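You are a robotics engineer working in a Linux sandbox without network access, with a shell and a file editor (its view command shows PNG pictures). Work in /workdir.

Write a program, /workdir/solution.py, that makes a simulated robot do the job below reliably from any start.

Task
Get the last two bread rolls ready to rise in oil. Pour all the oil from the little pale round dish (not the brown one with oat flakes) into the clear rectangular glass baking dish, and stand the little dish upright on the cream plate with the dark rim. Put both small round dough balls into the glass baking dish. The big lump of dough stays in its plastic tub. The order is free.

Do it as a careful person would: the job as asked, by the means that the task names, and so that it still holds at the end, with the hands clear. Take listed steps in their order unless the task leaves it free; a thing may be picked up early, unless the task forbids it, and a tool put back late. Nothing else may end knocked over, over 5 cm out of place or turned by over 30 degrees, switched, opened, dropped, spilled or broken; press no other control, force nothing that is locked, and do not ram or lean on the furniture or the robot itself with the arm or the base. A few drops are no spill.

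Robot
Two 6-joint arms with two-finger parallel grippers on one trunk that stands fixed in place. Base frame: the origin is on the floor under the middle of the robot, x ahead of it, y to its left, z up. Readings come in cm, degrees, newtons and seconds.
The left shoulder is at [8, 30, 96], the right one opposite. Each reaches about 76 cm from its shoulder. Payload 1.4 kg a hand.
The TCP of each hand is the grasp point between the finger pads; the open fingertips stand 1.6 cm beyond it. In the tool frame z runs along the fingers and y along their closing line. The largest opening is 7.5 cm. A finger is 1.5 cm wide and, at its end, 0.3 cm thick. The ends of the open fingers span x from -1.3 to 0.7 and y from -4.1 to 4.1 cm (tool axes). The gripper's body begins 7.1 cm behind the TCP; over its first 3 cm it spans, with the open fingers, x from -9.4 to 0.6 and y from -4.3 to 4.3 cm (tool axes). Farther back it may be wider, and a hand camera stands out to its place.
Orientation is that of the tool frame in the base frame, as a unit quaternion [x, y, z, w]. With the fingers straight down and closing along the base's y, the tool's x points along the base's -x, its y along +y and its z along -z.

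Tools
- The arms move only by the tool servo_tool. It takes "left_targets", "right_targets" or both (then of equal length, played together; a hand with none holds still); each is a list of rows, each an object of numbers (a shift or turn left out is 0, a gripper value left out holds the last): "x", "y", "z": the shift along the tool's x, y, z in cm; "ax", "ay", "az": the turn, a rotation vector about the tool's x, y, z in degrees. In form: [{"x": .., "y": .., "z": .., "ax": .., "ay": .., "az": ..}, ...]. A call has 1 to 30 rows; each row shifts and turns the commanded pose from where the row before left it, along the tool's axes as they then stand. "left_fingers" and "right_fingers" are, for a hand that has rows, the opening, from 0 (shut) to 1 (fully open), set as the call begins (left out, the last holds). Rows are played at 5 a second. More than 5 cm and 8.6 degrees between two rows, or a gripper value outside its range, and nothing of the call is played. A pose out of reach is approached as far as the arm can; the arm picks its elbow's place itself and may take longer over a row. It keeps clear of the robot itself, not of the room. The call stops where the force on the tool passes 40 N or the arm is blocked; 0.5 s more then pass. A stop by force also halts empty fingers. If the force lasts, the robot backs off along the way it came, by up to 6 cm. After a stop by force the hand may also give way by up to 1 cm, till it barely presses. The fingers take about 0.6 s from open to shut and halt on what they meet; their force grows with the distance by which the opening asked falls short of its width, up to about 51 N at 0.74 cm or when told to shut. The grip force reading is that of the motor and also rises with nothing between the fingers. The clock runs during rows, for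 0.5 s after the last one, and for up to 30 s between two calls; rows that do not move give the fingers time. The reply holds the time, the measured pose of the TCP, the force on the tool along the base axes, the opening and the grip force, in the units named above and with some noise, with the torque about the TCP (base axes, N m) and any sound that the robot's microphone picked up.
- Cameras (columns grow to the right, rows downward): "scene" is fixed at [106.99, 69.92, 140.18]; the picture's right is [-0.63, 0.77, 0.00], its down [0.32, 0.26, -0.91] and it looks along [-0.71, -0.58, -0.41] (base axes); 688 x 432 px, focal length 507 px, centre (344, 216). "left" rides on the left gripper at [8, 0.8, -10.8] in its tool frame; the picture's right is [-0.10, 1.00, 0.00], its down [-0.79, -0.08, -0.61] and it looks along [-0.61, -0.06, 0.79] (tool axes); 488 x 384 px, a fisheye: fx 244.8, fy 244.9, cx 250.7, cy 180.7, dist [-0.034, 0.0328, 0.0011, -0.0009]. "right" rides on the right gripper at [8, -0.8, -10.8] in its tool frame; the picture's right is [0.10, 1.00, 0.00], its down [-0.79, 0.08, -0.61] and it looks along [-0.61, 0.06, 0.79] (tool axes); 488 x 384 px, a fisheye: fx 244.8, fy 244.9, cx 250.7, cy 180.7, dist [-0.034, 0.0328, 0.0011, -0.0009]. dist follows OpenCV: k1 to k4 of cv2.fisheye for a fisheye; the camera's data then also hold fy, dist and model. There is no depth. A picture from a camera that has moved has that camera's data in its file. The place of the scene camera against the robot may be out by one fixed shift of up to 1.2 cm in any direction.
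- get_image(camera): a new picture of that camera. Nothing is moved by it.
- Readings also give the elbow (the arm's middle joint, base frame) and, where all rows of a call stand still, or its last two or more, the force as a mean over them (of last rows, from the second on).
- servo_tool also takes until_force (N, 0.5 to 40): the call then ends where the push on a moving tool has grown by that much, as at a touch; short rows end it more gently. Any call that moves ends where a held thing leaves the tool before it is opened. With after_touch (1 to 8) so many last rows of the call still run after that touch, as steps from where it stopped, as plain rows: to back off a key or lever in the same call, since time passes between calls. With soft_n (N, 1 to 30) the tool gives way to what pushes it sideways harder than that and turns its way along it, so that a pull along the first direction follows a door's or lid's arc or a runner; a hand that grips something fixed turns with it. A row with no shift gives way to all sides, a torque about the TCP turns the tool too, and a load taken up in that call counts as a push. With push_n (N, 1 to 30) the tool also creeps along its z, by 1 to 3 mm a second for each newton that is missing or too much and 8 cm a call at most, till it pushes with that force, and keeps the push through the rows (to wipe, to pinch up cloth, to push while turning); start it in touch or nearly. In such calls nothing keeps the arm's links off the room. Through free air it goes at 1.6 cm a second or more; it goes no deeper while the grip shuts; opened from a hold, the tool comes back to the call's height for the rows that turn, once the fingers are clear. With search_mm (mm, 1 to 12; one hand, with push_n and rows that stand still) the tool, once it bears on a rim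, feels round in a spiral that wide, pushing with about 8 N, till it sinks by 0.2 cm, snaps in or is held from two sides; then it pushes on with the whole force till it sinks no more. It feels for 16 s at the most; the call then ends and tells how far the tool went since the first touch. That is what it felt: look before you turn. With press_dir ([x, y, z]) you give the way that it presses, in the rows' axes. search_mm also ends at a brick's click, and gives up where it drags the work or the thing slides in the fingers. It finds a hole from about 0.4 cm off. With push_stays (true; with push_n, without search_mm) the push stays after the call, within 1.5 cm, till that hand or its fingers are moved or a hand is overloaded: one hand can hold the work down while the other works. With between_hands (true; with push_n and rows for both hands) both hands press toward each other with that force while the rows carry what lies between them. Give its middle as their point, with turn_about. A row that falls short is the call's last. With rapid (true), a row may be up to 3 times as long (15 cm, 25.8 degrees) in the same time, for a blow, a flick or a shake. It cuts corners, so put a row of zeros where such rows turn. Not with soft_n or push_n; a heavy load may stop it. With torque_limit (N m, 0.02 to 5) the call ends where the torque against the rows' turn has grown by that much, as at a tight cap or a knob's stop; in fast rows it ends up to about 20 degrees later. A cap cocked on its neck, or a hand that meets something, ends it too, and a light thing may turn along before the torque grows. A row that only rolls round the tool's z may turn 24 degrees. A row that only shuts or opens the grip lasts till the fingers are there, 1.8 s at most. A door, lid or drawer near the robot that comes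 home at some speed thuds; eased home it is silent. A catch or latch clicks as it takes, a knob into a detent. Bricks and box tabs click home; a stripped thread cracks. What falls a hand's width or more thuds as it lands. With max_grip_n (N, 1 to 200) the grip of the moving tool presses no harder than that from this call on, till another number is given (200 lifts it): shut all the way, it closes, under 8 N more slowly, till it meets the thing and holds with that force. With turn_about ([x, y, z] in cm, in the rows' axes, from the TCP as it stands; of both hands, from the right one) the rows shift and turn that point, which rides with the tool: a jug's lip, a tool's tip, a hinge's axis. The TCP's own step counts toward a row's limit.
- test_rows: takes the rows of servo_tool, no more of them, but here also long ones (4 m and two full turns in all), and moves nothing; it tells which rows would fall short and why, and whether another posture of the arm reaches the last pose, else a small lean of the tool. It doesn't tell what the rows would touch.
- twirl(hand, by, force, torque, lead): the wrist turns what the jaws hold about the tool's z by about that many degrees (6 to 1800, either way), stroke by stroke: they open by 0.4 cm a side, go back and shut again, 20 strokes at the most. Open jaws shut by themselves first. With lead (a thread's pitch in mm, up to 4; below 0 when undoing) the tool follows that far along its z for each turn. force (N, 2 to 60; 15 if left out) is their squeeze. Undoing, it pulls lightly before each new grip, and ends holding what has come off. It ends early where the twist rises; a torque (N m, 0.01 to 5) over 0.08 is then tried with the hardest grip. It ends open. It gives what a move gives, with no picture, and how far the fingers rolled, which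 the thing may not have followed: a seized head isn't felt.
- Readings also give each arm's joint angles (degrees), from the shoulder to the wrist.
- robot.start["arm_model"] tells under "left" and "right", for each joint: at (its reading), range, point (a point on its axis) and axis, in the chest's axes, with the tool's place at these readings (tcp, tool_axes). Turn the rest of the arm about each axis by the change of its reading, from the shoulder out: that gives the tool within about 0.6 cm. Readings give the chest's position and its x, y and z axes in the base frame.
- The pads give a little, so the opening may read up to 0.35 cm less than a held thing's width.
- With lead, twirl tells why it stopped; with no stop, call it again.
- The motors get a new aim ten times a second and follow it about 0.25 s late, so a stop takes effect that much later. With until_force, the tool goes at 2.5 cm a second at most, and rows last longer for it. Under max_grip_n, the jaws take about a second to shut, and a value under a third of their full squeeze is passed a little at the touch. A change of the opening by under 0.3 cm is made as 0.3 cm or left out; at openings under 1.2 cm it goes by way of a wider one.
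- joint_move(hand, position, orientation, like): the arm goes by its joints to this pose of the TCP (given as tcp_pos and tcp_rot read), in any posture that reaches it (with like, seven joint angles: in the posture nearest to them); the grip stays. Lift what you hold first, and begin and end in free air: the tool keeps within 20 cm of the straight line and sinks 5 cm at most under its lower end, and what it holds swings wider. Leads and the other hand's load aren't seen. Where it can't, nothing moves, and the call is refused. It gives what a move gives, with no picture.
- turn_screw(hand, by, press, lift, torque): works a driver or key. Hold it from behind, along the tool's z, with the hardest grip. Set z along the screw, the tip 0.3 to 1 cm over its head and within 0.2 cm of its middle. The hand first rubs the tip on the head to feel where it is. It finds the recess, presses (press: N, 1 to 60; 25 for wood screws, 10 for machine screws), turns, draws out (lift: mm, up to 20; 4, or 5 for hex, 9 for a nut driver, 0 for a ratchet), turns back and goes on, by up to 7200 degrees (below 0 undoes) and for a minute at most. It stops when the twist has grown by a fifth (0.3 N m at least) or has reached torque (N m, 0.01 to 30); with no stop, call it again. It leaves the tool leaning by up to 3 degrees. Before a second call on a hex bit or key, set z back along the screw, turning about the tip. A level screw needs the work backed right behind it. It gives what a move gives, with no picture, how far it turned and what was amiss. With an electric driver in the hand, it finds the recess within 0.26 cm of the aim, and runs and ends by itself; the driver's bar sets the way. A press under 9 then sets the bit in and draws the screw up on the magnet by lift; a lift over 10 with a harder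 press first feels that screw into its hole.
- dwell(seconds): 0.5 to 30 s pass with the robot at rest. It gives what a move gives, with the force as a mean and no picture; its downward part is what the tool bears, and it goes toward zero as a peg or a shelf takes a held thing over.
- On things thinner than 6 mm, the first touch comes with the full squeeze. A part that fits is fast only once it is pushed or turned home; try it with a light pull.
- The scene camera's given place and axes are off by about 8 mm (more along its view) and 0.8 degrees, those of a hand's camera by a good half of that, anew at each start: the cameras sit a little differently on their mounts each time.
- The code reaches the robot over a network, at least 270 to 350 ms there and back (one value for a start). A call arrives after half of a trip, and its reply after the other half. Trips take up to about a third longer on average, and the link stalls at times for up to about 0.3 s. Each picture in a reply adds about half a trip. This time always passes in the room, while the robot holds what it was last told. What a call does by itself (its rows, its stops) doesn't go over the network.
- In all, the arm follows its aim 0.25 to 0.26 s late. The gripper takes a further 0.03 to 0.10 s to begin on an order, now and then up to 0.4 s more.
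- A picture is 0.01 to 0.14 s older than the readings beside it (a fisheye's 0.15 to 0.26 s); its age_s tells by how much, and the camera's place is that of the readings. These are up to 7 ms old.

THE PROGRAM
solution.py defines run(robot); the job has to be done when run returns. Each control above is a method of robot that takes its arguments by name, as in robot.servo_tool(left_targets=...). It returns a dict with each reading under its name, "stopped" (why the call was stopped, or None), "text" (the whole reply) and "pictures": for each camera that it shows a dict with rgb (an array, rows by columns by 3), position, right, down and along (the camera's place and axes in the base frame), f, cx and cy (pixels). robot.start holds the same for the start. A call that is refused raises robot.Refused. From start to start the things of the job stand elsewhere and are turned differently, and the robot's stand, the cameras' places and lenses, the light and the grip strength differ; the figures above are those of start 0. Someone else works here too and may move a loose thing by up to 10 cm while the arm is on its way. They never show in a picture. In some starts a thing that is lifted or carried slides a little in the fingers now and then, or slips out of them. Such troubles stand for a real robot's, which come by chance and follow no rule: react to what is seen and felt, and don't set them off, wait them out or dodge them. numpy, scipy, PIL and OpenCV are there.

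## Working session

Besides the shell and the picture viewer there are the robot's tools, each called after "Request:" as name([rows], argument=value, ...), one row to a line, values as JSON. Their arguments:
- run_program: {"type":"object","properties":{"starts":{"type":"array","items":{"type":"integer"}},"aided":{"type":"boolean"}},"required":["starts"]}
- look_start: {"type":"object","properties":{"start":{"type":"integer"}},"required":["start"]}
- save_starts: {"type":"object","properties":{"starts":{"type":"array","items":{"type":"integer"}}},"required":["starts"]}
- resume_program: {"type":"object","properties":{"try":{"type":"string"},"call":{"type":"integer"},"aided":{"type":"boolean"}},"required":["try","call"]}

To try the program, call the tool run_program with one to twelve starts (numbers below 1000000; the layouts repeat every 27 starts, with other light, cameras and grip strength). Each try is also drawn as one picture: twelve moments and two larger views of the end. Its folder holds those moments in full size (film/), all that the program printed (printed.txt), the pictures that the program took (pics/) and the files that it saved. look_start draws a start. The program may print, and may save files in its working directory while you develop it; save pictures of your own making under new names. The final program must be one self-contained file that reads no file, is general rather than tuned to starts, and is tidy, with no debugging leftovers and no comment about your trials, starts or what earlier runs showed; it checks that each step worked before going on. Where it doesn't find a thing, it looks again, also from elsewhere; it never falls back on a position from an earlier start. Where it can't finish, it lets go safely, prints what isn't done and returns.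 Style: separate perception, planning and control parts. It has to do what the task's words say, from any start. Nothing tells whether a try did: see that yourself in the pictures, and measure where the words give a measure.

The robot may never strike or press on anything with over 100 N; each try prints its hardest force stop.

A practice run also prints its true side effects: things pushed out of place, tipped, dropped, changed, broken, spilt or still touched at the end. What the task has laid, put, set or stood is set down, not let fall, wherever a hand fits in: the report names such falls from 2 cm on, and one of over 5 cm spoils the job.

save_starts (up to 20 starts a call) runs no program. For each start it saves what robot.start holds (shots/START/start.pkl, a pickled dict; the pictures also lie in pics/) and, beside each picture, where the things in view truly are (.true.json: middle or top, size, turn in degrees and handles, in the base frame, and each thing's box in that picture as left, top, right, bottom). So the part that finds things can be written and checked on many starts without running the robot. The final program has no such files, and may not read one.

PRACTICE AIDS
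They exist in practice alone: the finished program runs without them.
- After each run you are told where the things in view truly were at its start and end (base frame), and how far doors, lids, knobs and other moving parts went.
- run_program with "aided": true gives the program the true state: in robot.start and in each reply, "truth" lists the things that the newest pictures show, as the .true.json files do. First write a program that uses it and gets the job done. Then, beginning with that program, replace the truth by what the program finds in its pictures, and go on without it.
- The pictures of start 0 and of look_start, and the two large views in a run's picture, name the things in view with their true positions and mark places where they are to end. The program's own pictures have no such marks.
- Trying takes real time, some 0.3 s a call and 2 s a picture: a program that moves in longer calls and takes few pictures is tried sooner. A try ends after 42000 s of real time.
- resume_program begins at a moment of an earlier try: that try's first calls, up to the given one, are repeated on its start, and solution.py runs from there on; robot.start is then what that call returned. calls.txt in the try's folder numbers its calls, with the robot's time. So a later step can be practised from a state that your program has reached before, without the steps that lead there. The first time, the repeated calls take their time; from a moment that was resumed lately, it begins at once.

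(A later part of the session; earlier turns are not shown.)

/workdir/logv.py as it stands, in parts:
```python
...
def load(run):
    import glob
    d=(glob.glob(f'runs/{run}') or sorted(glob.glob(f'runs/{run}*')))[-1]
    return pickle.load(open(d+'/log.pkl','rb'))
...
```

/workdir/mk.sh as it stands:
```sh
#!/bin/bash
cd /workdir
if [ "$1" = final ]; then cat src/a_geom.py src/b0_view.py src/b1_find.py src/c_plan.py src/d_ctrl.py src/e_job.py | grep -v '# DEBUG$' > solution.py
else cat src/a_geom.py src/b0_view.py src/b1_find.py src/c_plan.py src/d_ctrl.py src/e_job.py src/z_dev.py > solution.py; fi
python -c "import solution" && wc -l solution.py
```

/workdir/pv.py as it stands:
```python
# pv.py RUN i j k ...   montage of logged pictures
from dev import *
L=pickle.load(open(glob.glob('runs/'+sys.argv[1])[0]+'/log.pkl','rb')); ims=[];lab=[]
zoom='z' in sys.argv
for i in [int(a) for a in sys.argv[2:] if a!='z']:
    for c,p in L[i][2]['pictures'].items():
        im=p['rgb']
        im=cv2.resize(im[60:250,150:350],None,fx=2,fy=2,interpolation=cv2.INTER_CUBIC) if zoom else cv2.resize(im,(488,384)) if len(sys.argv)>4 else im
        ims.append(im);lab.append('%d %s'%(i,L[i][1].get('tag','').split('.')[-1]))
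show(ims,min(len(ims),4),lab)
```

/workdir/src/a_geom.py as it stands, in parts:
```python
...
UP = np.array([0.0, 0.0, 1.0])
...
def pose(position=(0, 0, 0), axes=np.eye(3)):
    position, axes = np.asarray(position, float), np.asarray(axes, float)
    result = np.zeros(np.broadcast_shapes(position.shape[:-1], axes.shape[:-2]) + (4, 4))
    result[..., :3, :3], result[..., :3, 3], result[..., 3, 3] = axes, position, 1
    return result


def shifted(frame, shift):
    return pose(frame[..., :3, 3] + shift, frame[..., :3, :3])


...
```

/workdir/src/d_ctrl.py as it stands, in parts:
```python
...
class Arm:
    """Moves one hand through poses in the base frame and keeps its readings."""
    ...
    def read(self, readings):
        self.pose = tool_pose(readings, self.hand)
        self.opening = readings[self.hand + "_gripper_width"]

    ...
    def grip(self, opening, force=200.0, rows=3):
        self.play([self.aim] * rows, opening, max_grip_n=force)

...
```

```bash
cd /workdir && cat > op.py <<'E'
import sys,glob,pickle,numpy as np
for d in sorted(glob.glob(f'runs/{sys.argv[1]}*')):
    L=pickle.load(open(d+'/log.pkl','rb')); on=False; s=''
    for n,k,o in L:
        if n=='servo_tool' and k.get('max_grip_n',200)<50: on=True; s+='\n   '
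        if n=='servo_tool' and k.get('max_grip_n',0)==200: on=False
        if on and n in('servo_tool','dwell'):
            s+=' %s%.2f/%.1f%s'%('w' if n=='dwell' else 'r%d:'%len(k['left_targets']),o['left_gripper_width'],o['left_grasp_force'],'!' if o['stopped'] else '')
    print(d,s)
E
python op.py 015; python op.py 014; python pv.py 015_start44 z 119 122 125 128 131 83 86 95
```

```text
runs/015_start25 
    r3:3.71/1.0 w3.71/0.7 r7:3.71/0.6 w3.33/1.1 w3.33/0.7 r19:3.33/1.1 r10:3.33/1.3
    r3:4.62/0.5 w4.23/1.1 w4.23/1.1 r7:3.85/0.6 w3.85/0.4 r19:3.85/0.8 r10:3.85/1.0
runs/015_start31 
    r3:4.02/0.5 w3.63/0.6 w3.63/1.4 r7:3.63/0.2 w3.63/1.3 r19:3.63/0.7 r10:3.09/2.1
    r3:4.23/1.3 w4.23/0.5 r7:3.84/1.8 w3.84/1.1 r19:3.84/0.6 r10:3.84/1.2
runs/015_start37 
    r3:4.04/1.2 w3.40/2.3 w3.36/1.1 r7:3.36/0.7 w3.36/0.9 r24:3.36/0.9 r10:3.36/0.8
    r3:4.32/1.8 w4.32/1.0 r7:3.92/1.0 w3.92/1.0 r19:3.92/1.3 r9:3.92/1.3 r3:3.92/0.9
runs/015_start44 
    r3:3.64/1.1 w3.64/0.6 r7:3.25/1.3 w3.25/0.9 r20:2.86/1.1! w2.86/0.5 r3:2.86/0.6 r9:2.86/0.7 r2:2.86/0.9
    r3:4.29/0.8 w4.29/0.3 r7:3.90/0.5 w3.90/0.7 r18:3.90/1.0 r11:2.91/0.2! w2.91/0.0 r28:2.91/0.1
runs/015_start45 
    r3:3.74/1.3 w3.74/0.1 r7:3.34/1.1 w3.34/0.9 r21:3.34/0.8 r9:3.34/1.3 r3:3.34/0.7
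    r3:4.23/1.1 w4.23/0.8 r7:3.67/1.2 w3.67/0.9 r22:3.67/1.1 r9:3.67/1.0
runs/015_start5 
    r3:4.03/0.7 w3.65/0.7 w3.62/1.2 r7:3.62/0.3 w3.62/0.3 r19:3.62/0.3 r10:3.62/0.8
    r3:4.22/1.5 w4.22/0.9 r7:4.15/0.8 w4.12/0.7 r23:3.75/0.9 r9:3.75/0.9 r2:3.75/0.5
runs/014_start11 
    r3:3.74/1.4 r7:3.74/0.6 r19:3.34/1.5! w3.34/1.3 r19:3.34/0.5 r10:3.34/0.7
    r3:4.44/0.2 r7:4.05/1.2 r20:4.05/0.7 r10:4.05/0.7
runs/014_start17 
    r3:4.03/0.5 r7:3.62/0.0 r20:3.24/0.9! w3.24/0.8 r20:3.24/0.9 r9:3.24/0.6 r3:3.24/0.9
    r3:4.32/1.3 r7:3.96/1.2 r21:3.94/1.2 r9:3.94/0.9 r3:3.94/0.9
runs/014_start22 
    r3:4.23/0.9 r7:3.85/0.9 r18:3.81/0.8 r9:3.81/0.5 r3:3.81/0.5
    r3:4.03/1.0 r7:3.64/0.4 r28:3.64/0.6 r10:3.64/0.8 r2:3.64/1.2
runs/014_start3 
    r3:3.80/1.0 r7:3.78/0.8 r20:3.41/1.2! w3.41/1.1 r20:3.41/0.9 r10:3.41/0.7 r2:3.41/0.5
    r3:4.22/1.5 r7:4.22/0.3 r21:3.58/0.9 r9:3.58/1.0
runs/014_start5 
    r3:4.00/0.4 r7:3.35/1.0! w3.35/1.0 r21:3.35/0.4 r10:3.35/0.4
    r3:4.33/0.6 r7:3.55/0.6 r20:3.45/0.0! w3.45/0.0 r20:3.45/0.1
    r3:4.78/0.7 r7:4.38/1.0 r20:4.38/0.5 r9:4.38/1.0
runs/014_start8 
    r3:3.70/0.8 r7:3.68/1.1 r19:3.68/0.5 r10:3.68/0.7 r2:3.68/0.7
    r3:4.22/1.0 r7:4.21/0.2 r19:3.66/1.4 r10:3.66/1.4
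```

View /workdir/v/a.png

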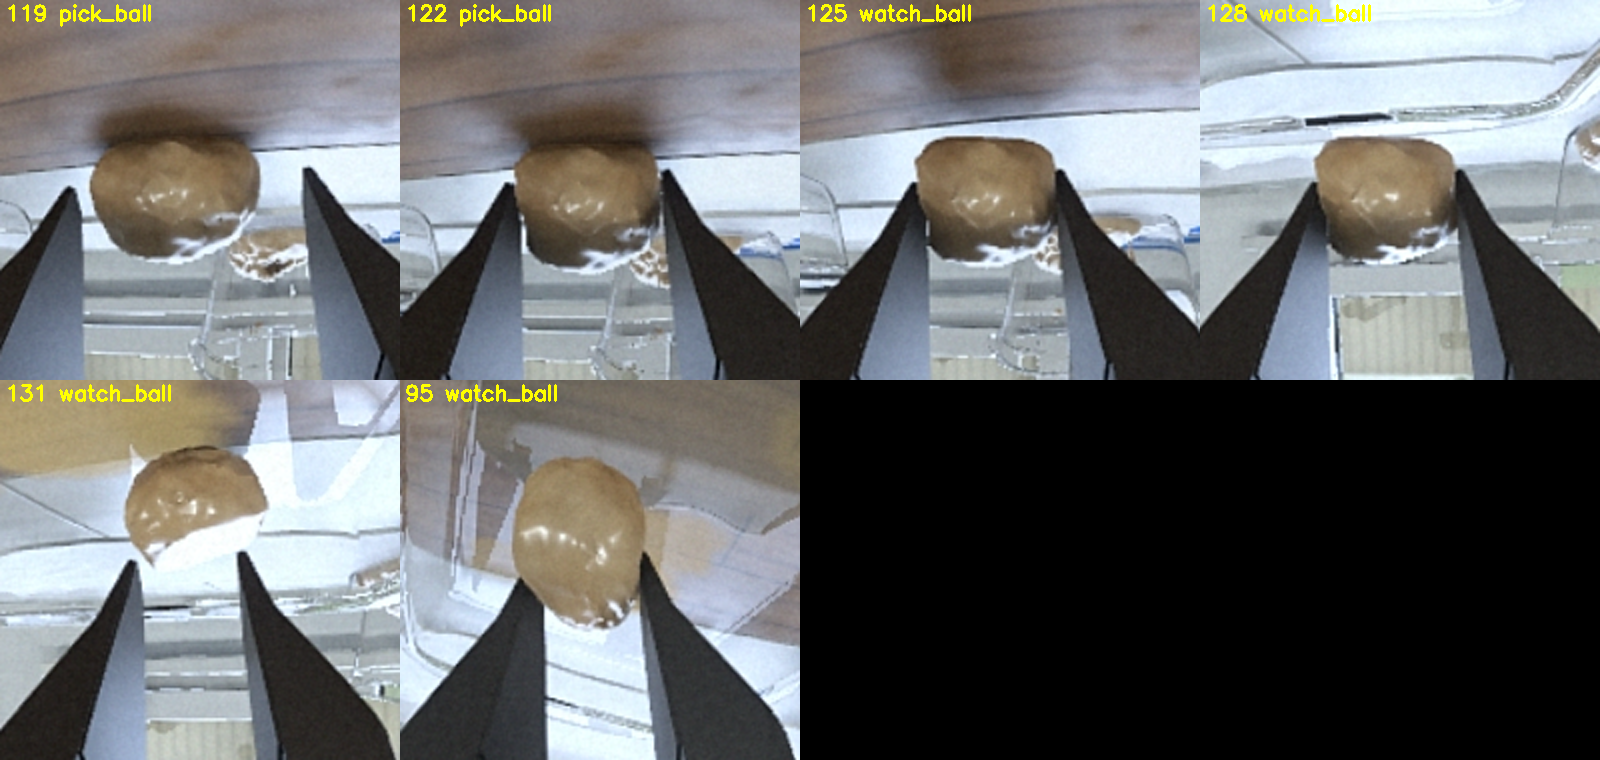

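```bash
cd /workdir && cat exp_grip.py exp_grip2.py | head -90; for r in 008_start3 009_start3 010_start3 011_start22; do echo == $r; cat runs/$r/printed.txt | cut -c1-200 | head -50; done
```

```text
import numpy as np
np.set_printoptions(precision=2, suppress=True, linewidth=200)
from scipy.spatial.transform import Rotation
def run(robot):
    s=robot.start; R=Rotation.from_quat(s['left_tcp_rot']).as_matrix()
    def row(v): 
        v=R.T@np.array(v,float); return dict(x=v[0],y=v[1],z=v[2])
    def say(n,r): print('%s t%.1f w%.2f F%.1f z%.1f'%(n,r['time_s'],r['left_gripper_width'],r['left_grasp_force'],r['left_tcp_pos'][2]),r['left_wrist_force'],r['stopped']); return r
    def look(r):
        o=robot.get_image(camera='left'); p=np.array(r['left_tcp_pos'])
        t=min([t for t in o['truth'] if t['name']=='dough ball'],key=lambda t:np.linalg.norm(t['centre']-p))
        c=np.array(t['corners']); print('   ball',t['centre']-p,'top',round(t['top_z']-t['centre'][2],1),'extent',np.ptp(c@R,axis=0))
    say('start',s)
    #VARIANT


np.set_printoptions(precision=2, suppress=True, linewidth=200)
def run(robot):
    import io, contextlib
    A=Arm(robot,'left'); out=[]
    def say(n):
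        r=A.reply; out.append('%s t%.1f w%.2f F%.1f z%.1f %s'%(n,r['time_s'],r['left_gripper_width'],r['left_grasp_force'],r['left_tcp_pos'][2],r['stopped'] or ''))
    def look():
        o=robot.get_image(camera='left'); p=A.pose[:3,3]; R=A.pose[:3,:3]
        t=min([t for t in o['truth'] if t['name']=='dough ball'],key=lambda t:np.linalg.norm(t['centre']-p))
        out.append('   ball in tool %s top %.1f'%((t['centre']-p)@R,t['top_z']-t['centre'][2]))
    with contextlib.redirect_stdout(io.StringIO()):
        P=A.pose; say('start'); look()
        A.grip(STOP,1,max_grip_n=FORCE); say('grip')
        A.grip(None,3); say('grip')
        up=reachable_near(A.kinematics,shifted(P,8*UP),12)
        A.move(up,speed=8); say('lift'); look()
        A.move(shifted(up,[-4,-12,0])); say('carry'); look()
        A.move(up); say('carry')
        A.read(robot.dwell(seconds=5)); say('wait'); look()
        A.move(shifted(P,0.3*UP),speed=8); A.grip(6.5,1); A.move(up); say('left'); look()
    print('\n'.join(out))
== 008_start3
start t129.4 w6.59 F0.0 z92.2
grip t132.0 w4.25 F1.2 z92.5
lift t134.3 w3.86 F1.3 z98.8
   ball [-0.93 -0.78 -4.95] top 1.9 extent [4.36 3.31 2.21]
wait t136.3 w3.48 F2.2 z94.9
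wait t138.6 w3.48 F1.3 z94.3
wait t140.9 w3.47 F0.6 z94.3
wait t143.3 w3.47 F1.3 z94.4
wait t145.7 w3.47 F1.1 z94.4
wait t148.0 w3.47 F1.4 z94.4
wait t150.3 w3.47 F1.0 z94.4
wait t152.7 w3.47 F1.2 z94.4
   ball [-0.1 -0.6 -1.7] top 2.0 extent [4.53 2.84 2.08]
== 009_start3
start t129.4 w6.59 F0.0 z92.2 [13.0, 3.4, 4.5] None
grip t132.0 w4.25 F1.2 z92.5 [-5.9, -1.0, -0.6] None
lift t134.2 w3.86 F1.3 z98.6 [-8.7, -2.9, -6.1] None
time_s: 134.2
left_tcp_pos: [58.13, 41.67, 98.6]
left_tcp_rot: [-0.108, 0.967, 0.025, 0.231]
left_wrist_force: [-8.7, -2.9, -6.1]
left_moment: [0.18, -0.95, 0.0]
left_gripper_width: 3.86
left_grasp_force: 1.3
left_joint angles: [-12.7, 55.8, 0.0, 21.8, 75.5, 89.9, 0.1]
left_elbow: [29.2, 35.2, 110.79]
left hand out of reach, approached as far as the arm can: row 7 (row 7: joint 4 at its end (1 is at the shoulder); short by 0.7 cm and 0.0 degrees)
right_tcp_pos: [27.98, -46.11, 111.8]
right_tcp_rot: [0.036, 0.972, -0.046, 0.229]
right_wrist_force: [0.3, -0.1, 0.6]
right_moment: [-0.01, 0.01, -0.03]
right_gripper_width: 7.47
right_grasp_force: 0.0
right_joint angles: [-38.1, -6.6, 0.0, 79.1, 82.7, 79.0, -31.4]
right_elbow: [5.19, -29.39, 122.21]
left joints allow a turn about the tool's z of: [120.0, -120.0]
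chest position: [-0.01, 0.0, 96.01]
chest axes: [[1.0, 0.0, 0.0], [0.0, 1.0, 0.0], [0.0, 0.0, 1.0]]
   ball [-0.93 -0.77 -4.8 ] top 1.9 extent [4.36 3.31 2.21]
wait t136.3 w3.48 F2.1 z94.4 [2.3, -0.2, -3.2] stopped (left hand): the force on the tool passed its limit at 40 N (the readings are from after the stop); the commanded pose is now the measured one
wait t138.7 w3.48 F1.3 z95.4 [7.6, 1.6, 1.9] None
   ball [-0.26 -0.56 -1.68] top 1.9 extent [4.52 2.93 1.95]
== 010_start3
start t129.4 w6.59 F0.0 z92.2 
   ball in tool [-0.1  -0.07  0.75] top 1.9
grip t132.5 w4.52 F0.9 z92.4 
grip t134.5 w4.15 F0.8 z92.4 
lift t137.1 w4.13 F1.2 z100.4 
   ball in tool [ 0.28 -0.44  1.18] top 1.9
carry t139.9 w4.13 F0.8 z99.9 
   ball in tool [-0.21  0.24  1.3 ] top 1.9
carry t142.7 w4.13 F0.2 z100.2 
wait t148.6 w4.13 F0.8 z100.4 
   ball in tool [ 0.21 -0.51  1.29] top 1.9
left t154.9 w6.54 F0.0 z100.2 
   ball in tool [ 3.42 -0.5   7.92] top 1.8
== 011_start22
start t132.2 w6.61 F0.1 z92.8 
   ball in tool [ 0.44 -0.19  1.4 ] top 1.9
grip t135.1 w4.41 F0.8 z92.4 
grip t136.6 w4.03 F0.7 z92.4 
lift t139.8 w3.64 F0.9 z99.9 
   ball in tool [0.25 0.12 1.54] top 1.9
carry t142.9 w3.25 F1.0 z99.3 stopped in row 7 (left hand): the held thing left the tool; the commanded pose is now the measured one
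   ball in tool [1.3  0.09 1.69] top 2.6
carry t145.6 w3.25 F0.7 z100.8 
wait t151.3 w3.22 F0.2 z100.8 
   ball in tool [ 8.7  -1.76  3.78] top 2.0
left t157.5 w6.54 F0.1 z100.9 
   ball in tool [ 8.75 -1.87  3.86] top 2.0
```

```bash
cd /workdir && ls runs/011_start22 runs/015_start44; cat runs/015_start44/calls.txt | sed -n 115,135p | cut -c1-150; python - <<'E'
import pickle
L=pickle.load(open('runs/015_start44/log.pkl','rb'))
print(L[129][2]['text'])
for i in (83,84,86,88,91,92,95,98,119,122,125,128,131):
    if L[i][0]=='get_image':
        print(i,[{k:v for k,v in t.items() if k!='name'} for t in L[i][2]['truth'] if t['name']=='dough ball' and (t['centre'][0]>65)==(i>100)])
E
```

```text
runs/011_start22:
calls.txt
film
film.png
pics
printed.txt
solution.py

runs/015_start44:
calls.txt
dbg.txt
film
film.png
log.pkl
pics
printed.txt
solution.py
115 205.8 s servo_tool
116 207.3 s servo_tool
117 208.8 s servo_tool
118 210.4 s servo_tool
119 210.8 s get_image
120 214.0 s servo_tool
121 215.8 s dwell
122 216.2 s get_image
123 218.6 s servo_tool
124 220.5 s dwell
125 220.8 s get_image
126 225.9 s servo_tool
127 226.2 s get_image
128 227.2 s get_image
129 229.6 s servo_tool
130 231.0 s dwell
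131 231.3 s get_image
132 238.1 s servo_tool
133 238.4 s get_image
134 239.3 s get_image
135 244.8 s servo_tool
time_s: 229.6
left_tcp_pos: [69.75, 19.99, 96.34]
left_tcp_rot: [0.07, 0.901, -0.034, 0.426]
left_wrist_force: [1.7, -0.5, -1.4]
left_moment: [-0.03, -0.02, -0.03]
left_gripper_width: 2.91
left_grasp_force: 0.2
left_joint angles: [8.9, 55.8, 0.0, 38.4, 35.1, 89.8, 0.0]
left_elbow: [29.6, 26.31, 110.78]
right_tcp_pos: [28.11, -46.02, 112.05]
right_tcp_rot: [0.04, 0.975, -0.036, 0.214]
right_wrist_force: [0.1, 0.1, -0.2]
right_moment: [0.03, -0.01, -0.05]
right_gripper_width: 7.49
right_grasp_force: 0.1
right_joint angles: [-37.7, -4.2, 0.0, 75.7, 85.6, 79.4, -30.9]
right_elbow: [6.0, -30.0, 122.3]
left joints allow a turn about the tool's z of: [120.0, -120.0]
chest position: [-0.01, 0.02, 96.0]
chest axes: [[1.0, 0.0, 0.0], [0.0, 1.0, 0.0], [0.0, 0.0, 1.0]]
stopped in row 7 (left hand): the held thing left the tool; the commanded pose is now the measured one
88 [{'centre': [58.3, 35.7, 93.1], 'corners': [[60.3, 36.9, 92.5], [58.3, 38.2, 92.9], [56.3, 34.7, 93.3], [58.2, 33.3, 92.5]], 'top_z': 95.0}]
91 [{'centre': [55.8, 16.0, 98.9], 'corners': [[58.1, 15.3, 98.6], [57.8, 17.6, 99.0], [53.7, 16.8, 98.7], [54.0, 14.4, 97.9]], 'top_z': 101.0}]
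92 [{'centre': [55.8, 16.0, 98.9], 'corners': [[58.1, 15.3, 98.6], [57.8, 17.6, 99.0], [53.7, 16.8, 98.7], [54.0, 14.4, 97.9]], 'top_z': 101.0}]
95 [{'centre': [55.8, 15.6, 98.6], 'corners': [[58.2, 14.8, 98.3], [57.9, 17.2, 98.6], [53.8, 16.5, 98.4], [54.1, 14.0, 97.6]], 'top_z': 100.7}]
98 [{'centre': [55.6, 15.2, 92.3], 'corners': [[57.9, 14.4, 91.7], [57.6, 16.8, 92.1], [53.5, 16.1, 92.3], [53.7, 13.7, 91.4]], 'top_z': 94.3}]
119 [{'centre': [70.9, 36.1, 91.5], 'corners': [[73.4, 34.9, 91.3], [72.9, 37.6, 90.7], [69.1, 37.8, 91.7], [69.9, 33.7, 91.1]], 'top_z': 93.4}]
122 [{'centre': [71.0, 36.4, 91.6], 'corners': [[73.5, 37.3, 91.5], [69.1, 38.1, 91.8], [68.8, 35.1, 91.0], [72.9, 34.4, 91.8]], 'top_z': 93.5}]
125 [{'centre': [70.8, 36.4, 92.9], 'corners': [[73.3, 37.3, 92.7], [68.9, 38.0, 93.3], [68.6, 35.1, 92.4], [71.9, 34.0, 92.5]], 'top_z': 94.8}]
128 [{'centre': [71.0, 19.9, 100.2], 'corners': [[73.4, 20.8, 100.1], [69.0, 21.4, 100.6], [68.8, 18.6, 99.6], [72.9, 18.0, 100.2]], 'top_z': 102.1}]
131 [{'centre': [72.5, 19.8, 92.2], 'corners': [[74.7, 21.1, 92.8], [71.0, 22.0, 92.3], [70.1, 18.5, 92.2], [73.8, 17.9, 92.7]], 'top_z': 94.1}]
```

```bash
cd /workdir && cp solution.py old/sol_015.py && cat > exp3.py <<'E'


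np.set_printoptions(precision=2, suppress=True, linewidth=200)
def note(*a): pass
def run(robot):
    A=Arm(robot,'left'); out=[]
    def force(n):
        F=[]
        for _ in range(3):
            r=robot.dwell(seconds=0.5); F.append(r['left_grasp_force'])
        A.read(r); out.append('%s t%.1f w%.2f F%.1f'%(n,r['time_s'],r['left_gripper_width'],np.mean(F)))
    def look():
        o=robot.get_image(camera='left'); p=A.pose[:3,3]; R=A.pose[:3,:3]
        t=min([t for t in o['truth'] if t['name']=='dough ball'],key=lambda t:np.linalg.norm(t['centre']-p))
        out[-1]+='   ball in tool %s top %.1f'%((t['centre']-p)@R,t['top_z']-t['centre'][2])
    def safe(f,*a,**k):
        try: f(*a,**k)
        except Mishap as m: out.append('  ! '+str(m)[:60])
    P=A.pose; force('start'); look()
    A.grip(STOP,FORCE); force('grip'); look()
    up=shifted(P,3*UP)
    safe(A.move,up,speed=3); force('lift'); look()
    for amp in(0.8,1.6,2.4):
        safe(A.play,[shifted(up,amp*UP*(k%2)) for k in range(1,13)]); force('shake %.1f'%amp); look()
    safe(A.move,shifted(P,0.3*UP),speed=3); A.grip(6.5); safe(A.move,shifted(P,7*UP)); force('left'); look()
    print('\n'.join(out))
E
cat > mkexp.sh <<'E'
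#!/bin/bash
cd /workdir; cat src/a_geom.py src/b0_view.py src/b1_find.py src/c_plan.py src/d_ctrl.py > solution.py; echo "STOP,FORCE=$1,$2" >> solution.py; cat exp3.py >> solution.py
E
chmod +x mkexp.sh; ./mkexp.sh 3.0 1.0
```

```text
(no output)
```

Request:
resume_program(try="015_start44", call=118, aided=true)

```text
start 44: the program ran to its end; ended at 264 s after 36 calls; force stops 0; side effects: none; picture: runs/016_start44/film.png
truly, at the start (base frame, cm): oil dish middle [53.9, -15.5, 91.5], turned 51.0 degrees; glass baking dish middle [63.8, 17.9, 92.7], turned 172.0 degrees; side plate middle [72.0, -10.0, 90.9], turned -90.0 degrees; dough ball middle [70.9, 36.1, 91.5]; glass dish top [63.8, 17.9, 90.5], turned 172.0 degrees; dough ball middle [58.0, 35.9, 91.5]; right bench cupboard drawer middle [70.0, -35.0, 77.9], slid to 0.0 (shut 0.0, open 47.5); middle bench cupboard drawer middle [70.0, 25.0, 77.9], slid to 0.0 (shut 0.0, open 47.5)
truly, at the end (base frame, cm): oil dish middle [71.5, -10.6, 91.9], turned 59.0 degrees; glass baking dish middle [63.8, 17.9, 92.7], turned 172.0 degrees; side plate middle [72.0, -10.0, 90.9], turned -90.0 degrees; dough ball middle [71.3, 36.7, 91.6]; glass dish top [63.8, 17.9, 90.5], turned 172.0 degrees; dough ball middle [55.7, 15.3, 92.2]; middle bench cupboard drawer middle [70.0, 25.0, 77.9], slid to 0.0 (shut 0.0, open 47.5); plastic dough tub middle [101.8, 38.3, 96.3], turned 163.0 degrees; terry towel middle [98.1, 21.2, 90.3], its own corners [[87.1, 53.8, 90.7], [83.5, -6.0, 90.5], [110.4, -10.3, 90.6], [114.1, 49.4, 90.3]], 100% lying open
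truly, parts that move: right bench cupboard drawer slides from 0 (shut) to 475 (open) mm: 0 at the start, 0 to 0 on the way, 0 at the end; middle bench cupboard drawer slides from 0 (shut) to 475 (open) mm: 0 at the start, 0 to 0 on the way, 0 at the end; kitchen scale tare button slides from 0 (shut) to 2 (open) mm: -0 at the start, -0 to -0 on the way, -0 at the end
start t214.5 w6.76 F0.1   ball in tool [ 0.16 -0.56  1.84] top 1.9
grip t222.1 w3.90 F1.0   ball in tool [-0.06 -0.19  1.76] top 1.9
lift t229.6 w3.51 F0.7   ball in tool [ 0.2  -0.28  2.13] top 2.0
shake 0.8 t237.4 w3.51 F0.6   ball in tool [ 0.24 -0.28  2.18] top 1.9
  ! stopped in row 8 (left hand): the held thing left the tool; 
shake 1.6 t244.3 w2.83 F1.1   ball in tool [ 0.26 -0.27  2.38] top 2.1
shake 2.4 t252.2 w2.83 F0.6   ball in tool [0.49 0.03 2.41] top 2.2
left t263.0 w6.55 F0.0   ball in tool [4.27 0.06 5.68] top 2.0
```

```bash
cd /workdir && ./mkexp.sh 3.0 4.0
```

```text
(no output)
```

Request:
resume_program(try="015_start44", call=118, aided=true)

```text
start 44: the program ran to its end; ended at 264 s after 36 calls; force stops 0; side effects: none; picture: runs/017_start44/film.png
truly, at the start (base frame, cm): oil dish middle [53.9, -15.5, 91.5], turned 51.0 degrees; glass baking dish middle [63.8, 17.9, 92.7], turned 172.0 degrees; side plate middle [72.0, -10.0, 90.9], turned -90.0 degrees; dough ball middle [70.9, 36.1, 91.5]; glass dish top [63.8, 17.9, 90.5], turned 172.0 degrees; dough ball middle [58.0, 35.9, 91.5]; right bench cupboard drawer middle [70.0, -35.0, 77.9], slid to 0.0 (shut 0.0, open 47.5); middle bench cupboard drawer middle [70.0, 25.0, 77.9], slid to 0.0 (shut 0.0, open 47.5)
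truly, at the end (base frame, cm): oil dish middle [71.5, -10.6, 91.9], turned 59.0 degrees; glass baking dish middle [63.8, 17.9, 92.7], turned 172.0 degrees; side plate middle [72.0, -10.0, 90.9], turned -90.0 degrees; dough ball middle [71.1, 36.5, 91.6]; glass dish top [63.8, 17.9, 90.5], turned 172.0 degrees; dough ball middle [55.7, 15.3, 92.2]; middle bench cupboard drawer middle [70.0, 25.0, 77.9], slid to 0.0 (shut 0.0, open 47.5); plastic dough tub middle [101.8, 38.3, 96.3], turned 163.0 degrees; terry towel middle [98.1, 21.2, 90.3], its own corners [[87.1, 53.8, 90.7], [83.5, -6.0, 90.5], [110.4, -10.3, 90.6], [114.1, 49.4, 90.3]], 100% lying open
truly, parts that move: right bench cupboard drawer slides from 0 (shut) to 475 (open) mm: 0 at the start, 0 to 0 on the way, 0 at the end; middle bench cupboard drawer slides from 0 (shut) to 475 (open) mm: 0 at the start, 0 to 0 on the way, 0 at the end
start t214.5 w6.76 F0.1   ball in tool [ 0.16 -0.56  1.84] top 1.9
grip t223.1 w2.99 F1.4   ball in tool [-0.09 -0.22  1.84] top 1.9
  ! stopped in row 1 (left hand): the held thing left the tool; 
lift t228.9 w2.99 F1.0   ball in tool [-0.05 -0.15  1.85] top 1.9
shake 0.8 t236.7 w2.99 F1.0   ball in tool [ 0.11 -0.2   2.04] top 2.0
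shake 1.6 t244.6 w2.99 F1.0   ball in tool [ 0.16 -0.19  2.08] top 2.0
shake 2.4 t252.4 w2.99 F0.9   ball in tool [ 0.15 -0.06  2.09] top 2.0
left t263.4 w6.47 F0.1   ball in tool [ 4.03 -0.03  5.48] top 1.9
```

```bash
cd /workdir && ./mk.sh
```

```text
1325 solution.py
```

Request:
run_program(starts=[54,55,56,60,61,63,66,68,70,73,74,77], aided=true)

```text
start 54: the program ran to its end; ended at 237 s after 126 calls; force stops 0; side effects: none; picture: runs/018_start54/film.png
truly, at the start (base frame, cm): oil dish middle [36.1, 9.3, 91.5], turned -84.0 degrees; glass baking dish middle [51.0, 30.0, 92.7], turned 0.0 degrees; side plate middle [57.0, 5.0, 90.9], turned -90.0 degrees; dough ball middle [55.9, 51.1, 91.5]; glass dish top [51.0, 30.0, 90.5], turned 0.0 degrees; dough ball middle [43.0, 50.9, 91.5]; middle bench cupboard drawer middle [55.0, 40.0, 77.9], slid to 0.0 (shut 0.0, open 47.5)
truly, at the end (base frame, cm): oil dish middle [57.2, 4.7, 91.9], turned -121.0 degrees; glass baking dish middle [51.0, 30.0, 92.7], turned 0.0 degrees; side plate middle [57.0, 5.0, 90.9], turned -90.0 degrees; dough ball middle [55.2, 31.1, 92.1]; glass dish top [51.0, 30.0, 90.5], turned 0.0 degrees; dough ball middle [44.9, 31.0, 92.1]; middle bench cupboard drawer middle [55.0, 40.0, 77.9], slid to 0.0 (shut 0.0, open 47.5)
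truly, parts that move: middle bench cupboard drawer slides from 0 (shut) to 475 (open) mm: 0 at the start, 0 to 0 on the way, 0 at the end; right bench cupboard drawer slides from 0 (shut) to 475 (open) mm: 0 at the start, 0 to 0 on the way, 0 at the end; kitchen scale tare button slides from 0 (shut) to 2 (open) mm: -0 at the start, -0 to -0 on the way, -0 at the end

start 55: the program ran to its end; ended at 264 s after 133 calls; force stops 0; side effects: none; picture: runs/018_start55/film.png
truly, at the start (base frame, cm): oil dish middle [45.9, -10.7, 91.5], turned -2.0 degrees; glass baking dish middle [56.0, 25.0, 92.7], turned 0.0 degrees; side plate middle [62.0, 0.0, 90.9], turned -90.0 degrees; dough ball middle [60.9, 46.1, 91.5]; glass dish top [56.0, 25.0, 90.5], turned 0.0 degrees; dough ball middle [48.0, 45.9, 91.5]; right bench cupboard drawer middle [60.0, -25.0, 77.9], slid to 0.0 (shut 0.0, open 47.5)
truly, at the end (base frame, cm): oil dish middle [62.2, -0.3, 91.9], turned 34.0 degrees; glass baking dish middle [56.0, 25.0, 92.7], turned 0.0 degrees; side plate middle [62.0, 0.0, 90.9], turned -90.0 degrees; dough ball middle [58.8, 21.9, 92.1]; glass dish top [56.0, 25.0, 90.5], turned 0.0 degrees; dough ball middle [51.4, 24.7, 92.1]
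truly, parts that move: right bench cupboard drawer slides from 0 (shut) to 475 (open) mm: 0 at the start, 0 to 0 on the way, 0 at the end; middle bench cupboard drawer slides from 0 (shut) to 475 (open) mm: 0 at the start, 0 to 0 on the way, 0 at the end; kitchen scale tare button slides from 0 (shut) to 2 (open) mm: -0 at the start, -0 to -0 on the way, -0 at the end

start 56: the program ran to its end; ended at 234 s after 126 calls; force stops 0; side effects: none; picture: runs/018_start56/film.png
truly, at the start (base frame, cm): oil dish middle [46.6, 0.8, 91.5], turned -172.0 degrees; glass baking dish middle [53.5, 29.2, 92.7], turned 175.0 degrees; side plate middle [62.0, 0.0, 90.9], turned -90.0 degrees; dough ball middle [60.9, 46.1, 91.5]; glass dish top [53.5, 29.2, 90.5], turned 175.0 degrees; dough ball middle [48.0, 45.9, 91.5]; right bench cupboard drawer middle [60.0, -25.0, 77.9], slid to 0.0 (shut 0.0, open 47.5)
truly, at the end (base frame, cm): oil dish middle [62.2, -0.3, 91.9], turned -155.0 degrees; glass baking dish middle [53.5, 29.2, 92.7], turned 175.0 degrees; side plate middle [62.0, 0.0, 90.9], turned -90.0 degrees; dough ball middle [58.5, 29.1, 92.1]; glass dish top [53.5, 29.2, 90.5], turned 175.0 degrees; dough ball middle [46.2, 29.3, 92.1]
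truly, parts that move: right bench cupboard drawer slides from 0 (shut) to 475 (open) mm: 0 at the start, 0 to 0 on the way, 0 at the end; middle bench cupboard drawer slides from 0 (shut) to 475 (open) mm: 0 at the start, 0 to 0 on the way, 0 at the end; kitchen scale tare button slides from 0 (shut) to 2 (open) mm: -0 at the start, -0 to -0 on the way, -0 at the end

start 60: the program ran to its end; ended at 241 s after 125 calls; force stops 0; side effects: none; picture: runs/018_start60/film.png
truly, at the start (base frame, cm): oil dish middle [42.8, -11.2, 91.5], turned 175.0 degrees; glass baking dish middle [52.9, 20.3, 92.7], turned -6.0 degrees; side plate middle [62.0, -5.0, 90.9], turned -90.0 degrees; dough ball middle [60.9, 41.1, 91.5]; glass dish top [52.9, 20.3, 90.5], turned -6.0 degrees; dough ball middle [48.0, 40.9, 91.5]; right bench cupboard drawer middle [60.0, -30.0, 77.9], slid to 0.0 (shut 0.0, open 47.5)
truly, at the end (base frame, cm): oil dish middle [61.9, -4.9, 91.9], turned -149.0 degrees; glass baking dish middle [52.9, 20.3, 92.7], turned -6.0 degrees; side plate middle [62.0, -5.0, 90.9], turned -90.0 degrees; dough ball middle [60.5, 19.6, 92.1]; glass dish top [52.9, 20.3, 90.5], turned -6.0 degrees; dough ball middle [47.8, 20.6, 92.2]
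truly, parts that move: right bench cupboard drawer slides from 0 (shut) to 475 (open) mm: 0 at the start, 0 to 0 on the way, 0 at the end; middle bench cupboard drawer slides from 0 (shut) to 475 (open) mm: 0 at the start, 0 to 0 on the way, 0 at the end; kitchen scale tare button slides from 0 (shut) to 2 (open) mm: -0 at the start, -0 to -0 on the way, -0 at the end

start 61: the program ran to its end; ended at 280 s after 153 calls; force stops 0; side effects: spilled 16 ml or g; something was spilt; picture: runs/018_start61/film.png
truly, at the start (base frame, cm): oil dish middle [40.5, -10.7, 91.5], turned 40.0 degrees; glass baking dish middle [52.5, 14.8, 92.7], turned 178.0 degrees; side plate middle [62.0, -10.0, 90.9], turned -90.0 degrees; dough ball middle [60.9, 36.1, 91.5]; glass dish top [52.5, 14.8, 90.5], turned 178.0 degrees; dough ball middle [48.0, 35.9, 91.5]; right bench cupboard drawer middle [60.0, -35.0, 77.9], slid to 0.0 (shut 0.0, open 47.5); middle bench cupboard drawer middle [60.0, 25.0, 77.9], slid to 0.0 (shut 0.0, open 47.5)
truly, at the end (base frame, cm): oil dish middle [62.4, -9.6, 91.9], turned 19.0 degrees; glass baking dish middle [52.5, 14.8, 92.7], turned 178.0 degrees; side plate middle [62.0, -10.0, 90.9], turned -90.0 degrees; dough ball middle [58.3, 15.3, 92.1]; glass dish top [52.5, 14.8, 90.5], turned 178.0 degrees; dough ball middle [45.5, 15.2, 92.0]
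truly, parts that move: right bench cupboard drawer slides from 0 (shut) to 475 (open) mm: 0 at the start, 0 to 0 on the way, 0 at the end; middle bench cupboard drawer slides from 0 (shut) to 475 (open) mm: 0 at the start, 0 to 0 on the way, 0 at the end; kitchen scale tare button slides from 0 (shut) to 2 (open) mm: -0 at the start, -0 to -0 on the way, -0 at the end
stopped in row 11 (right hand): the held thing left the tool; the commanded pose is now the measured one; looking again
the oil dish is not in the fingers; looking again

start 63: the program ran to its end; ended at 302 s after 153 calls; force stops 0; side effects: spilled 17 ml or g; something was spilt; picture: runs/018_start63/film.png
truly, at the start (base frame, cm): oil dish middle [41.2, -5.2, 91.5], turned -102.0 degrees; glass baking dish middle [50.0, 23.8, 92.7], turned 179.0 degrees; side plate middle [57.0, 0.0, 90.9], turned -90.0 degrees; dough ball middle [55.9, 46.1, 91.5]; glass dish top [50.0, 23.8, 90.5], turned 179.0 degrees; dough ball middle [43.0, 45.9, 91.5]; middle bench cupboard drawer middle [55.0, 35.0, 77.9], slid to 0.0 (shut 0.0, open 47.5)
truly, at the end (base frame, cm): oil dish middle [57.5, -0.1, 91.9], turned -98.0 degrees; glass baking dish middle [50.0, 23.8, 92.7], turned 179.0 degrees; side plate middle [57.0, 0.0, 90.9], turned -90.0 degrees; dough ball middle [43.0, 23.9, 92.1]; glass dish top [50.0, 23.8, 90.5], turned 179.0 degrees; dough ball middle [57.8, 23.6, 92.1]; middle bench cupboard drawer middle [55.0, 35.0, 77.9], slid to 0.0 (shut 0.0, open 47.5)
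truly, parts that move: middle bench cupboard drawer slides from 0 (shut) to 475 (open) mm: 0 at the start, 0 to 0 on the way, 0 at the end; right bench cupboard drawer slides from 0 (shut) to 475 (open) mm: 0 at the start, 0 to 0 on the way, 0 at the end; kitchen scale tare button slides from 0 (shut) to 2 (open) mm: -0 at the start, -0 to -0 on the way, -0 at the end
stopped in row 12 (left hand): the held thing left the tool; the commanded pose is now the measured one; looking again
the oil dish is not in the fingers; looking again

start 66: the program ran to its end; ended at 224 s after 126 calls; force stops 0; side effects: none; picture: runs/018_start66/film.png
truly, at the start (base frame, cm): oil dish middle [41.8, -10.4, 91.5], turned 43.0 degrees; glass baking dish middle [56.0, 15.0, 92.7], turned 0.0 degrees; side plate middle [62.0, -10.0, 90.9], turned -90.0 degrees; dough ball middle [60.9, 36.1, 91.5]; glass dish top [56.0, 15.0, 90.5], turned 0.0 degrees; dough ball middle [48.0, 35.9, 91.5]; right bench cupboard drawer middle [60.0, -35.0, 77.9], slid to 0.0 (shut 0.0, open 47.5); middle bench cupboard drawer middle [60.0, 25.0, 77.9], slid to 0.0 (shut 0.0, open 47.5)
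truly, at the end (base frame, cm): oil dish middle [61.9, -10.1, 91.9], turned 28.0 degrees; glass baking dish middle [56.0, 15.0, 92.7], turned 0.0 degrees; side plate middle [62.0, -10.0, 90.9], turned -90.0 degrees; dough ball middle [58.6, 11.7, 92.1]; glass dish top [56.0, 15.0, 90.5], turned 0.0 degrees; dough ball middle [50.7, 14.6, 92.1]
truly, parts that move: right bench cupboard drawer slides from 0 (shut) to 475 (open) mm: 0 at the start, 0 to 0 on the way, 0 at the end; middle bench cupboard drawer slides from 0 (shut) to 475 (open) mm: 0 at the start, 0 to 0 on the way, 0 at the end; kitchen scale tare button slides from 0 (shut) to 2 (open) mm: -0 at the start, -0 to -0 on the way, -0 at the end

start 68: the program ran to its end; ended at 223 s after 125 calls; force stops 0; side effects: none; picture: runs/018_start68/film.png
truly, at the start (base frame, cm): oil dish middle [43.6, 3.8, 91.5], turned 21.0 degrees; glass baking dish middle [56.0, 30.0, 92.7], turned 0.0 degrees; side plate middle [62.0, 5.0, 90.9], turned -90.0 degrees; dough ball middle [60.9, 51.1, 91.5]; glass dish top [56.0, 30.0, 90.5], turned 0.0 degrees; dough ball middle [48.0, 50.9, 91.5]; right bench cupboard drawer middle [60.0, -20.0, 77.9], slid to 0.0 (shut 0.0, open 47.5)
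truly, at the end (base frame, cm): oil dish middle [62.2, 4.6, 91.9], turned 40.0 degrees; glass baking dish middle [56.0, 30.0, 92.7], turned 0.0 degrees; side plate middle [62.0, 5.0, 90.9], turned -90.0 degrees; dough ball middle [59.1, 30.4, 92.0]; glass dish top [56.0, 30.0, 90.5], turned 0.0 degrees; dough ball middle [49.4, 30.5, 92.1]
truly, parts that move: right bench cupboard drawer slides from 0 (shut) to 475 (open) mm: 0 at the start, 0 to 0 on the way, 0 at the end; middle bench cupboard drawer slides from 0 (shut) to 475 (open) mm: 0 at the start, 0 to 0 on the way, 0 at the end; kitchen scale tare button slides from 0 (shut) to 2 (open) mm: -0 at the start, -0 to -0 on the way, -0 at the end

start 70: the program ran to its end; ended at 246 s after 120 calls; force stops 0; side effects: none; picture: runs/018_start70/film.png
truly, at the start (base frame, cm): oil dish middle [46.0, -1.0, 91.5], turned 97.0 degrees; glass baking dish middle [52.7, 29.3, 92.7], turned -180.0 degrees; side plate middle [62.0, 0.0, 90.9], turned -90.0 degrees; dough ball middle [60.9, 46.1, 91.5]; glass dish top [52.7, 29.3, 90.5], turned -180.0 degrees; dough ball middle [48.0, 45.9, 91.5]; right bench cupboard drawer middle [60.0, -25.0, 77.9], slid to 0.0 (shut 0.0, open 47.5)
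truly, at the end (base frame, cm): oil dish middle [61.8, -0.3, 91.9], turned 118.0 degrees; glass baking dish middle [52.7, 29.3, 92.7], turned -180.0 degrees; side plate middle [62.0, 0.0, 90.9], turned -90.0 degrees; dough ball middle [58.1, 30.0, 92.1]; glass dish top [52.7, 29.3, 90.5], turned -180.0 degrees; dough ball middle [45.7, 30.5, 92.1]
truly, parts that move: right bench cupboard drawer slides from 0 (shut) to 475 (open) mm: 0 at the start, 0 to 0 on the way, 0 at the end; middle bench cupboard drawer slides from 0 (shut) to 475 (open) mm: 0 at the start, 0 to 0 on the way, 0 at the end; kitchen scale tare button slides from 0 (shut) to 2 (open) mm: -0 at the start, -0 to -0 on the way, -0 at the end

start 73: the program ran to its end; ended at 222 s after 125 calls; force stops 0; side effects: none; picture: runs/018_start73/film.png
truly, at the start (base frame, cm): oil dish middle [42.5, -18.4, 91.5], turned 159.0 degrees; glass baking dish middle [51.3, 2.7, 92.7], turned -1.0 degrees; side plate middle [62.0, -20.0, 90.9], turned -90.0 degrees; dough ball middle [60.9, 26.1, 91.5]; glass dish top [51.3, 2.7, 90.5], turned -1.0 degrees; dough ball middle [48.0, 25.9, 91.5]; right bench cupboard drawer middle [60.0, -45.0, 77.9], slid to 0.0 (shut 0.0, open 47.5); middle bench cupboard drawer middle [60.0, 15.0, 77.9], slid to 0.0 (shut 0.0, open 47.5)
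truly, at the end (base frame, cm): oil dish middle [62.5, -19.9, 91.9], turned 144.0 degrees; glass baking dish middle [51.3, 2.7, 92.7], turned -1.0 degrees; side plate middle [62.0, -20.0, 90.9], turned -90.0 degrees; dough ball middle [51.8, 0.4, 92.1]; glass dish top [51.3, 2.7, 90.5], turned -1.0 degrees; dough ball middle [44.8, 3.2, 92.0]
truly, parts that move: right bench cupboard drawer slides from 0 (shut) to 475 (open) mm: 0 at the start, 0 to 0 on the way, 0 at the end; middle bench cupboard drawer slides from 0 (shut) to 475 (open) mm: 0 at the start, 0 to 0 on the way, 0 at the end; kitchen scale tare button slides from 0 (shut) to 2 (open) mm: -0 at the start, -0 to -0 on the way, -0 at the end

start 74: the program ran to its end; ended at 261 s after 132 calls; force stops 0; side effects: none; picture: runs/018_start74/film.png
truly, at the start (base frame, cm): oil dish middle [39.9, -13.9, 91.5], turned -61.0 degrees; glass baking dish middle [53.4, 21.9, 92.7], turned -175.0 degrees; side plate middle [62.0, -5.0, 90.9], turned -90.0 degrees; dough ball middle [60.9, 41.1, 91.5]; glass dish top [53.4, 21.9, 90.5], turned -175.0 degrees; dough ball middle [48.0, 40.9, 91.5]; right bench cupboard drawer middle [60.0, -30.0, 77.9], slid to 0.0 (shut 0.0, open 47.5)
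truly, at the end (base frame, cm): oil dish middle [61.8, -4.5, 91.9], turned -18.0 degrees; glass baking dish middle [53.4, 21.9, 92.7], turned -175.0 degrees; side plate middle [62.0, -5.0, 90.9], turned -90.0 degrees; dough ball middle [54.7, 21.6, 92.1]; glass dish top [53.4, 21.9, 90.5], turned -175.0 degrees; dough ball middle [45.2, 20.9, 92.1]
truly, parts that move: right bench cupboard drawer slides from 0 (shut) to 475 (open) mm: 0 at the start, 0 to 0 on the way, 0 at the end; middle bench cupboard drawer slides from 0 (shut) to 475 (open) mm: 0 at the start, 0 to 0 on the way, 0 at the end; kitchen scale tare button slides from 0 (shut) to 2 (open) mm: -0 at the start, -0 to -0 on the way, -0 at the end

start 77: the program ran to its end; ended at 313 s after 163 calls; force stops 0; side effects: spilled 10 ml or g; something was spilt; picture: runs/018_start77/film.png
truly, at the start (base frame, cm): oil dish middle [45.2, -2.5, 91.5], turned 5.0 degrees; glass baking dish middle [54.9, 24.7, 92.7], turned 2.0 degrees; side plate middle [62.0, 0.0, 90.9], turned -90.0 degrees; dough ball middle [60.9, 46.1, 91.5]; glass dish top [54.9, 24.7, 90.5], turned 2.0 degrees; dough ball middle [48.0, 45.9, 91.5]; right bench cupboard drawer middle [60.0, -25.0, 77.9], slid to 0.0 (shut 0.0, open 47.5)
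truly, at the end (base frame, cm): oil dish middle [62.0, -0.2, 91.9], turned 18.0 degrees; glass baking dish middle [54.9, 24.7, 92.7], turned 2.0 degrees; side plate middle [62.3, -0.2, 90.9], turned -91.0 degrees; dough ball middle [57.7, 25.2, 92.1]; glass dish top [54.9, 24.7, 90.5], turned 2.0 degrees; dough ball middle [47.9, 24.2, 92.1]
truly, parts that move: right bench cupboard drawer slides from 0 (shut) to 475 (open) mm: 0 at the start, 0 to 0 on the way, 0 at the end; middle bench cupboard drawer slides from 0 (shut) to 475 (open) mm: 0 at the start, 0 to 0 on the way, 0 at the end; kitchen scale tare button slides from 0 (shut) to 2 (open) mm: -0 at the start, -0 to -0 on the way, -0 at the end
stopped in row 14 (left hand): the held thing left the tool; the commanded pose is now the measured one; looking again
the oil dish is not in the fingers; looking again
```

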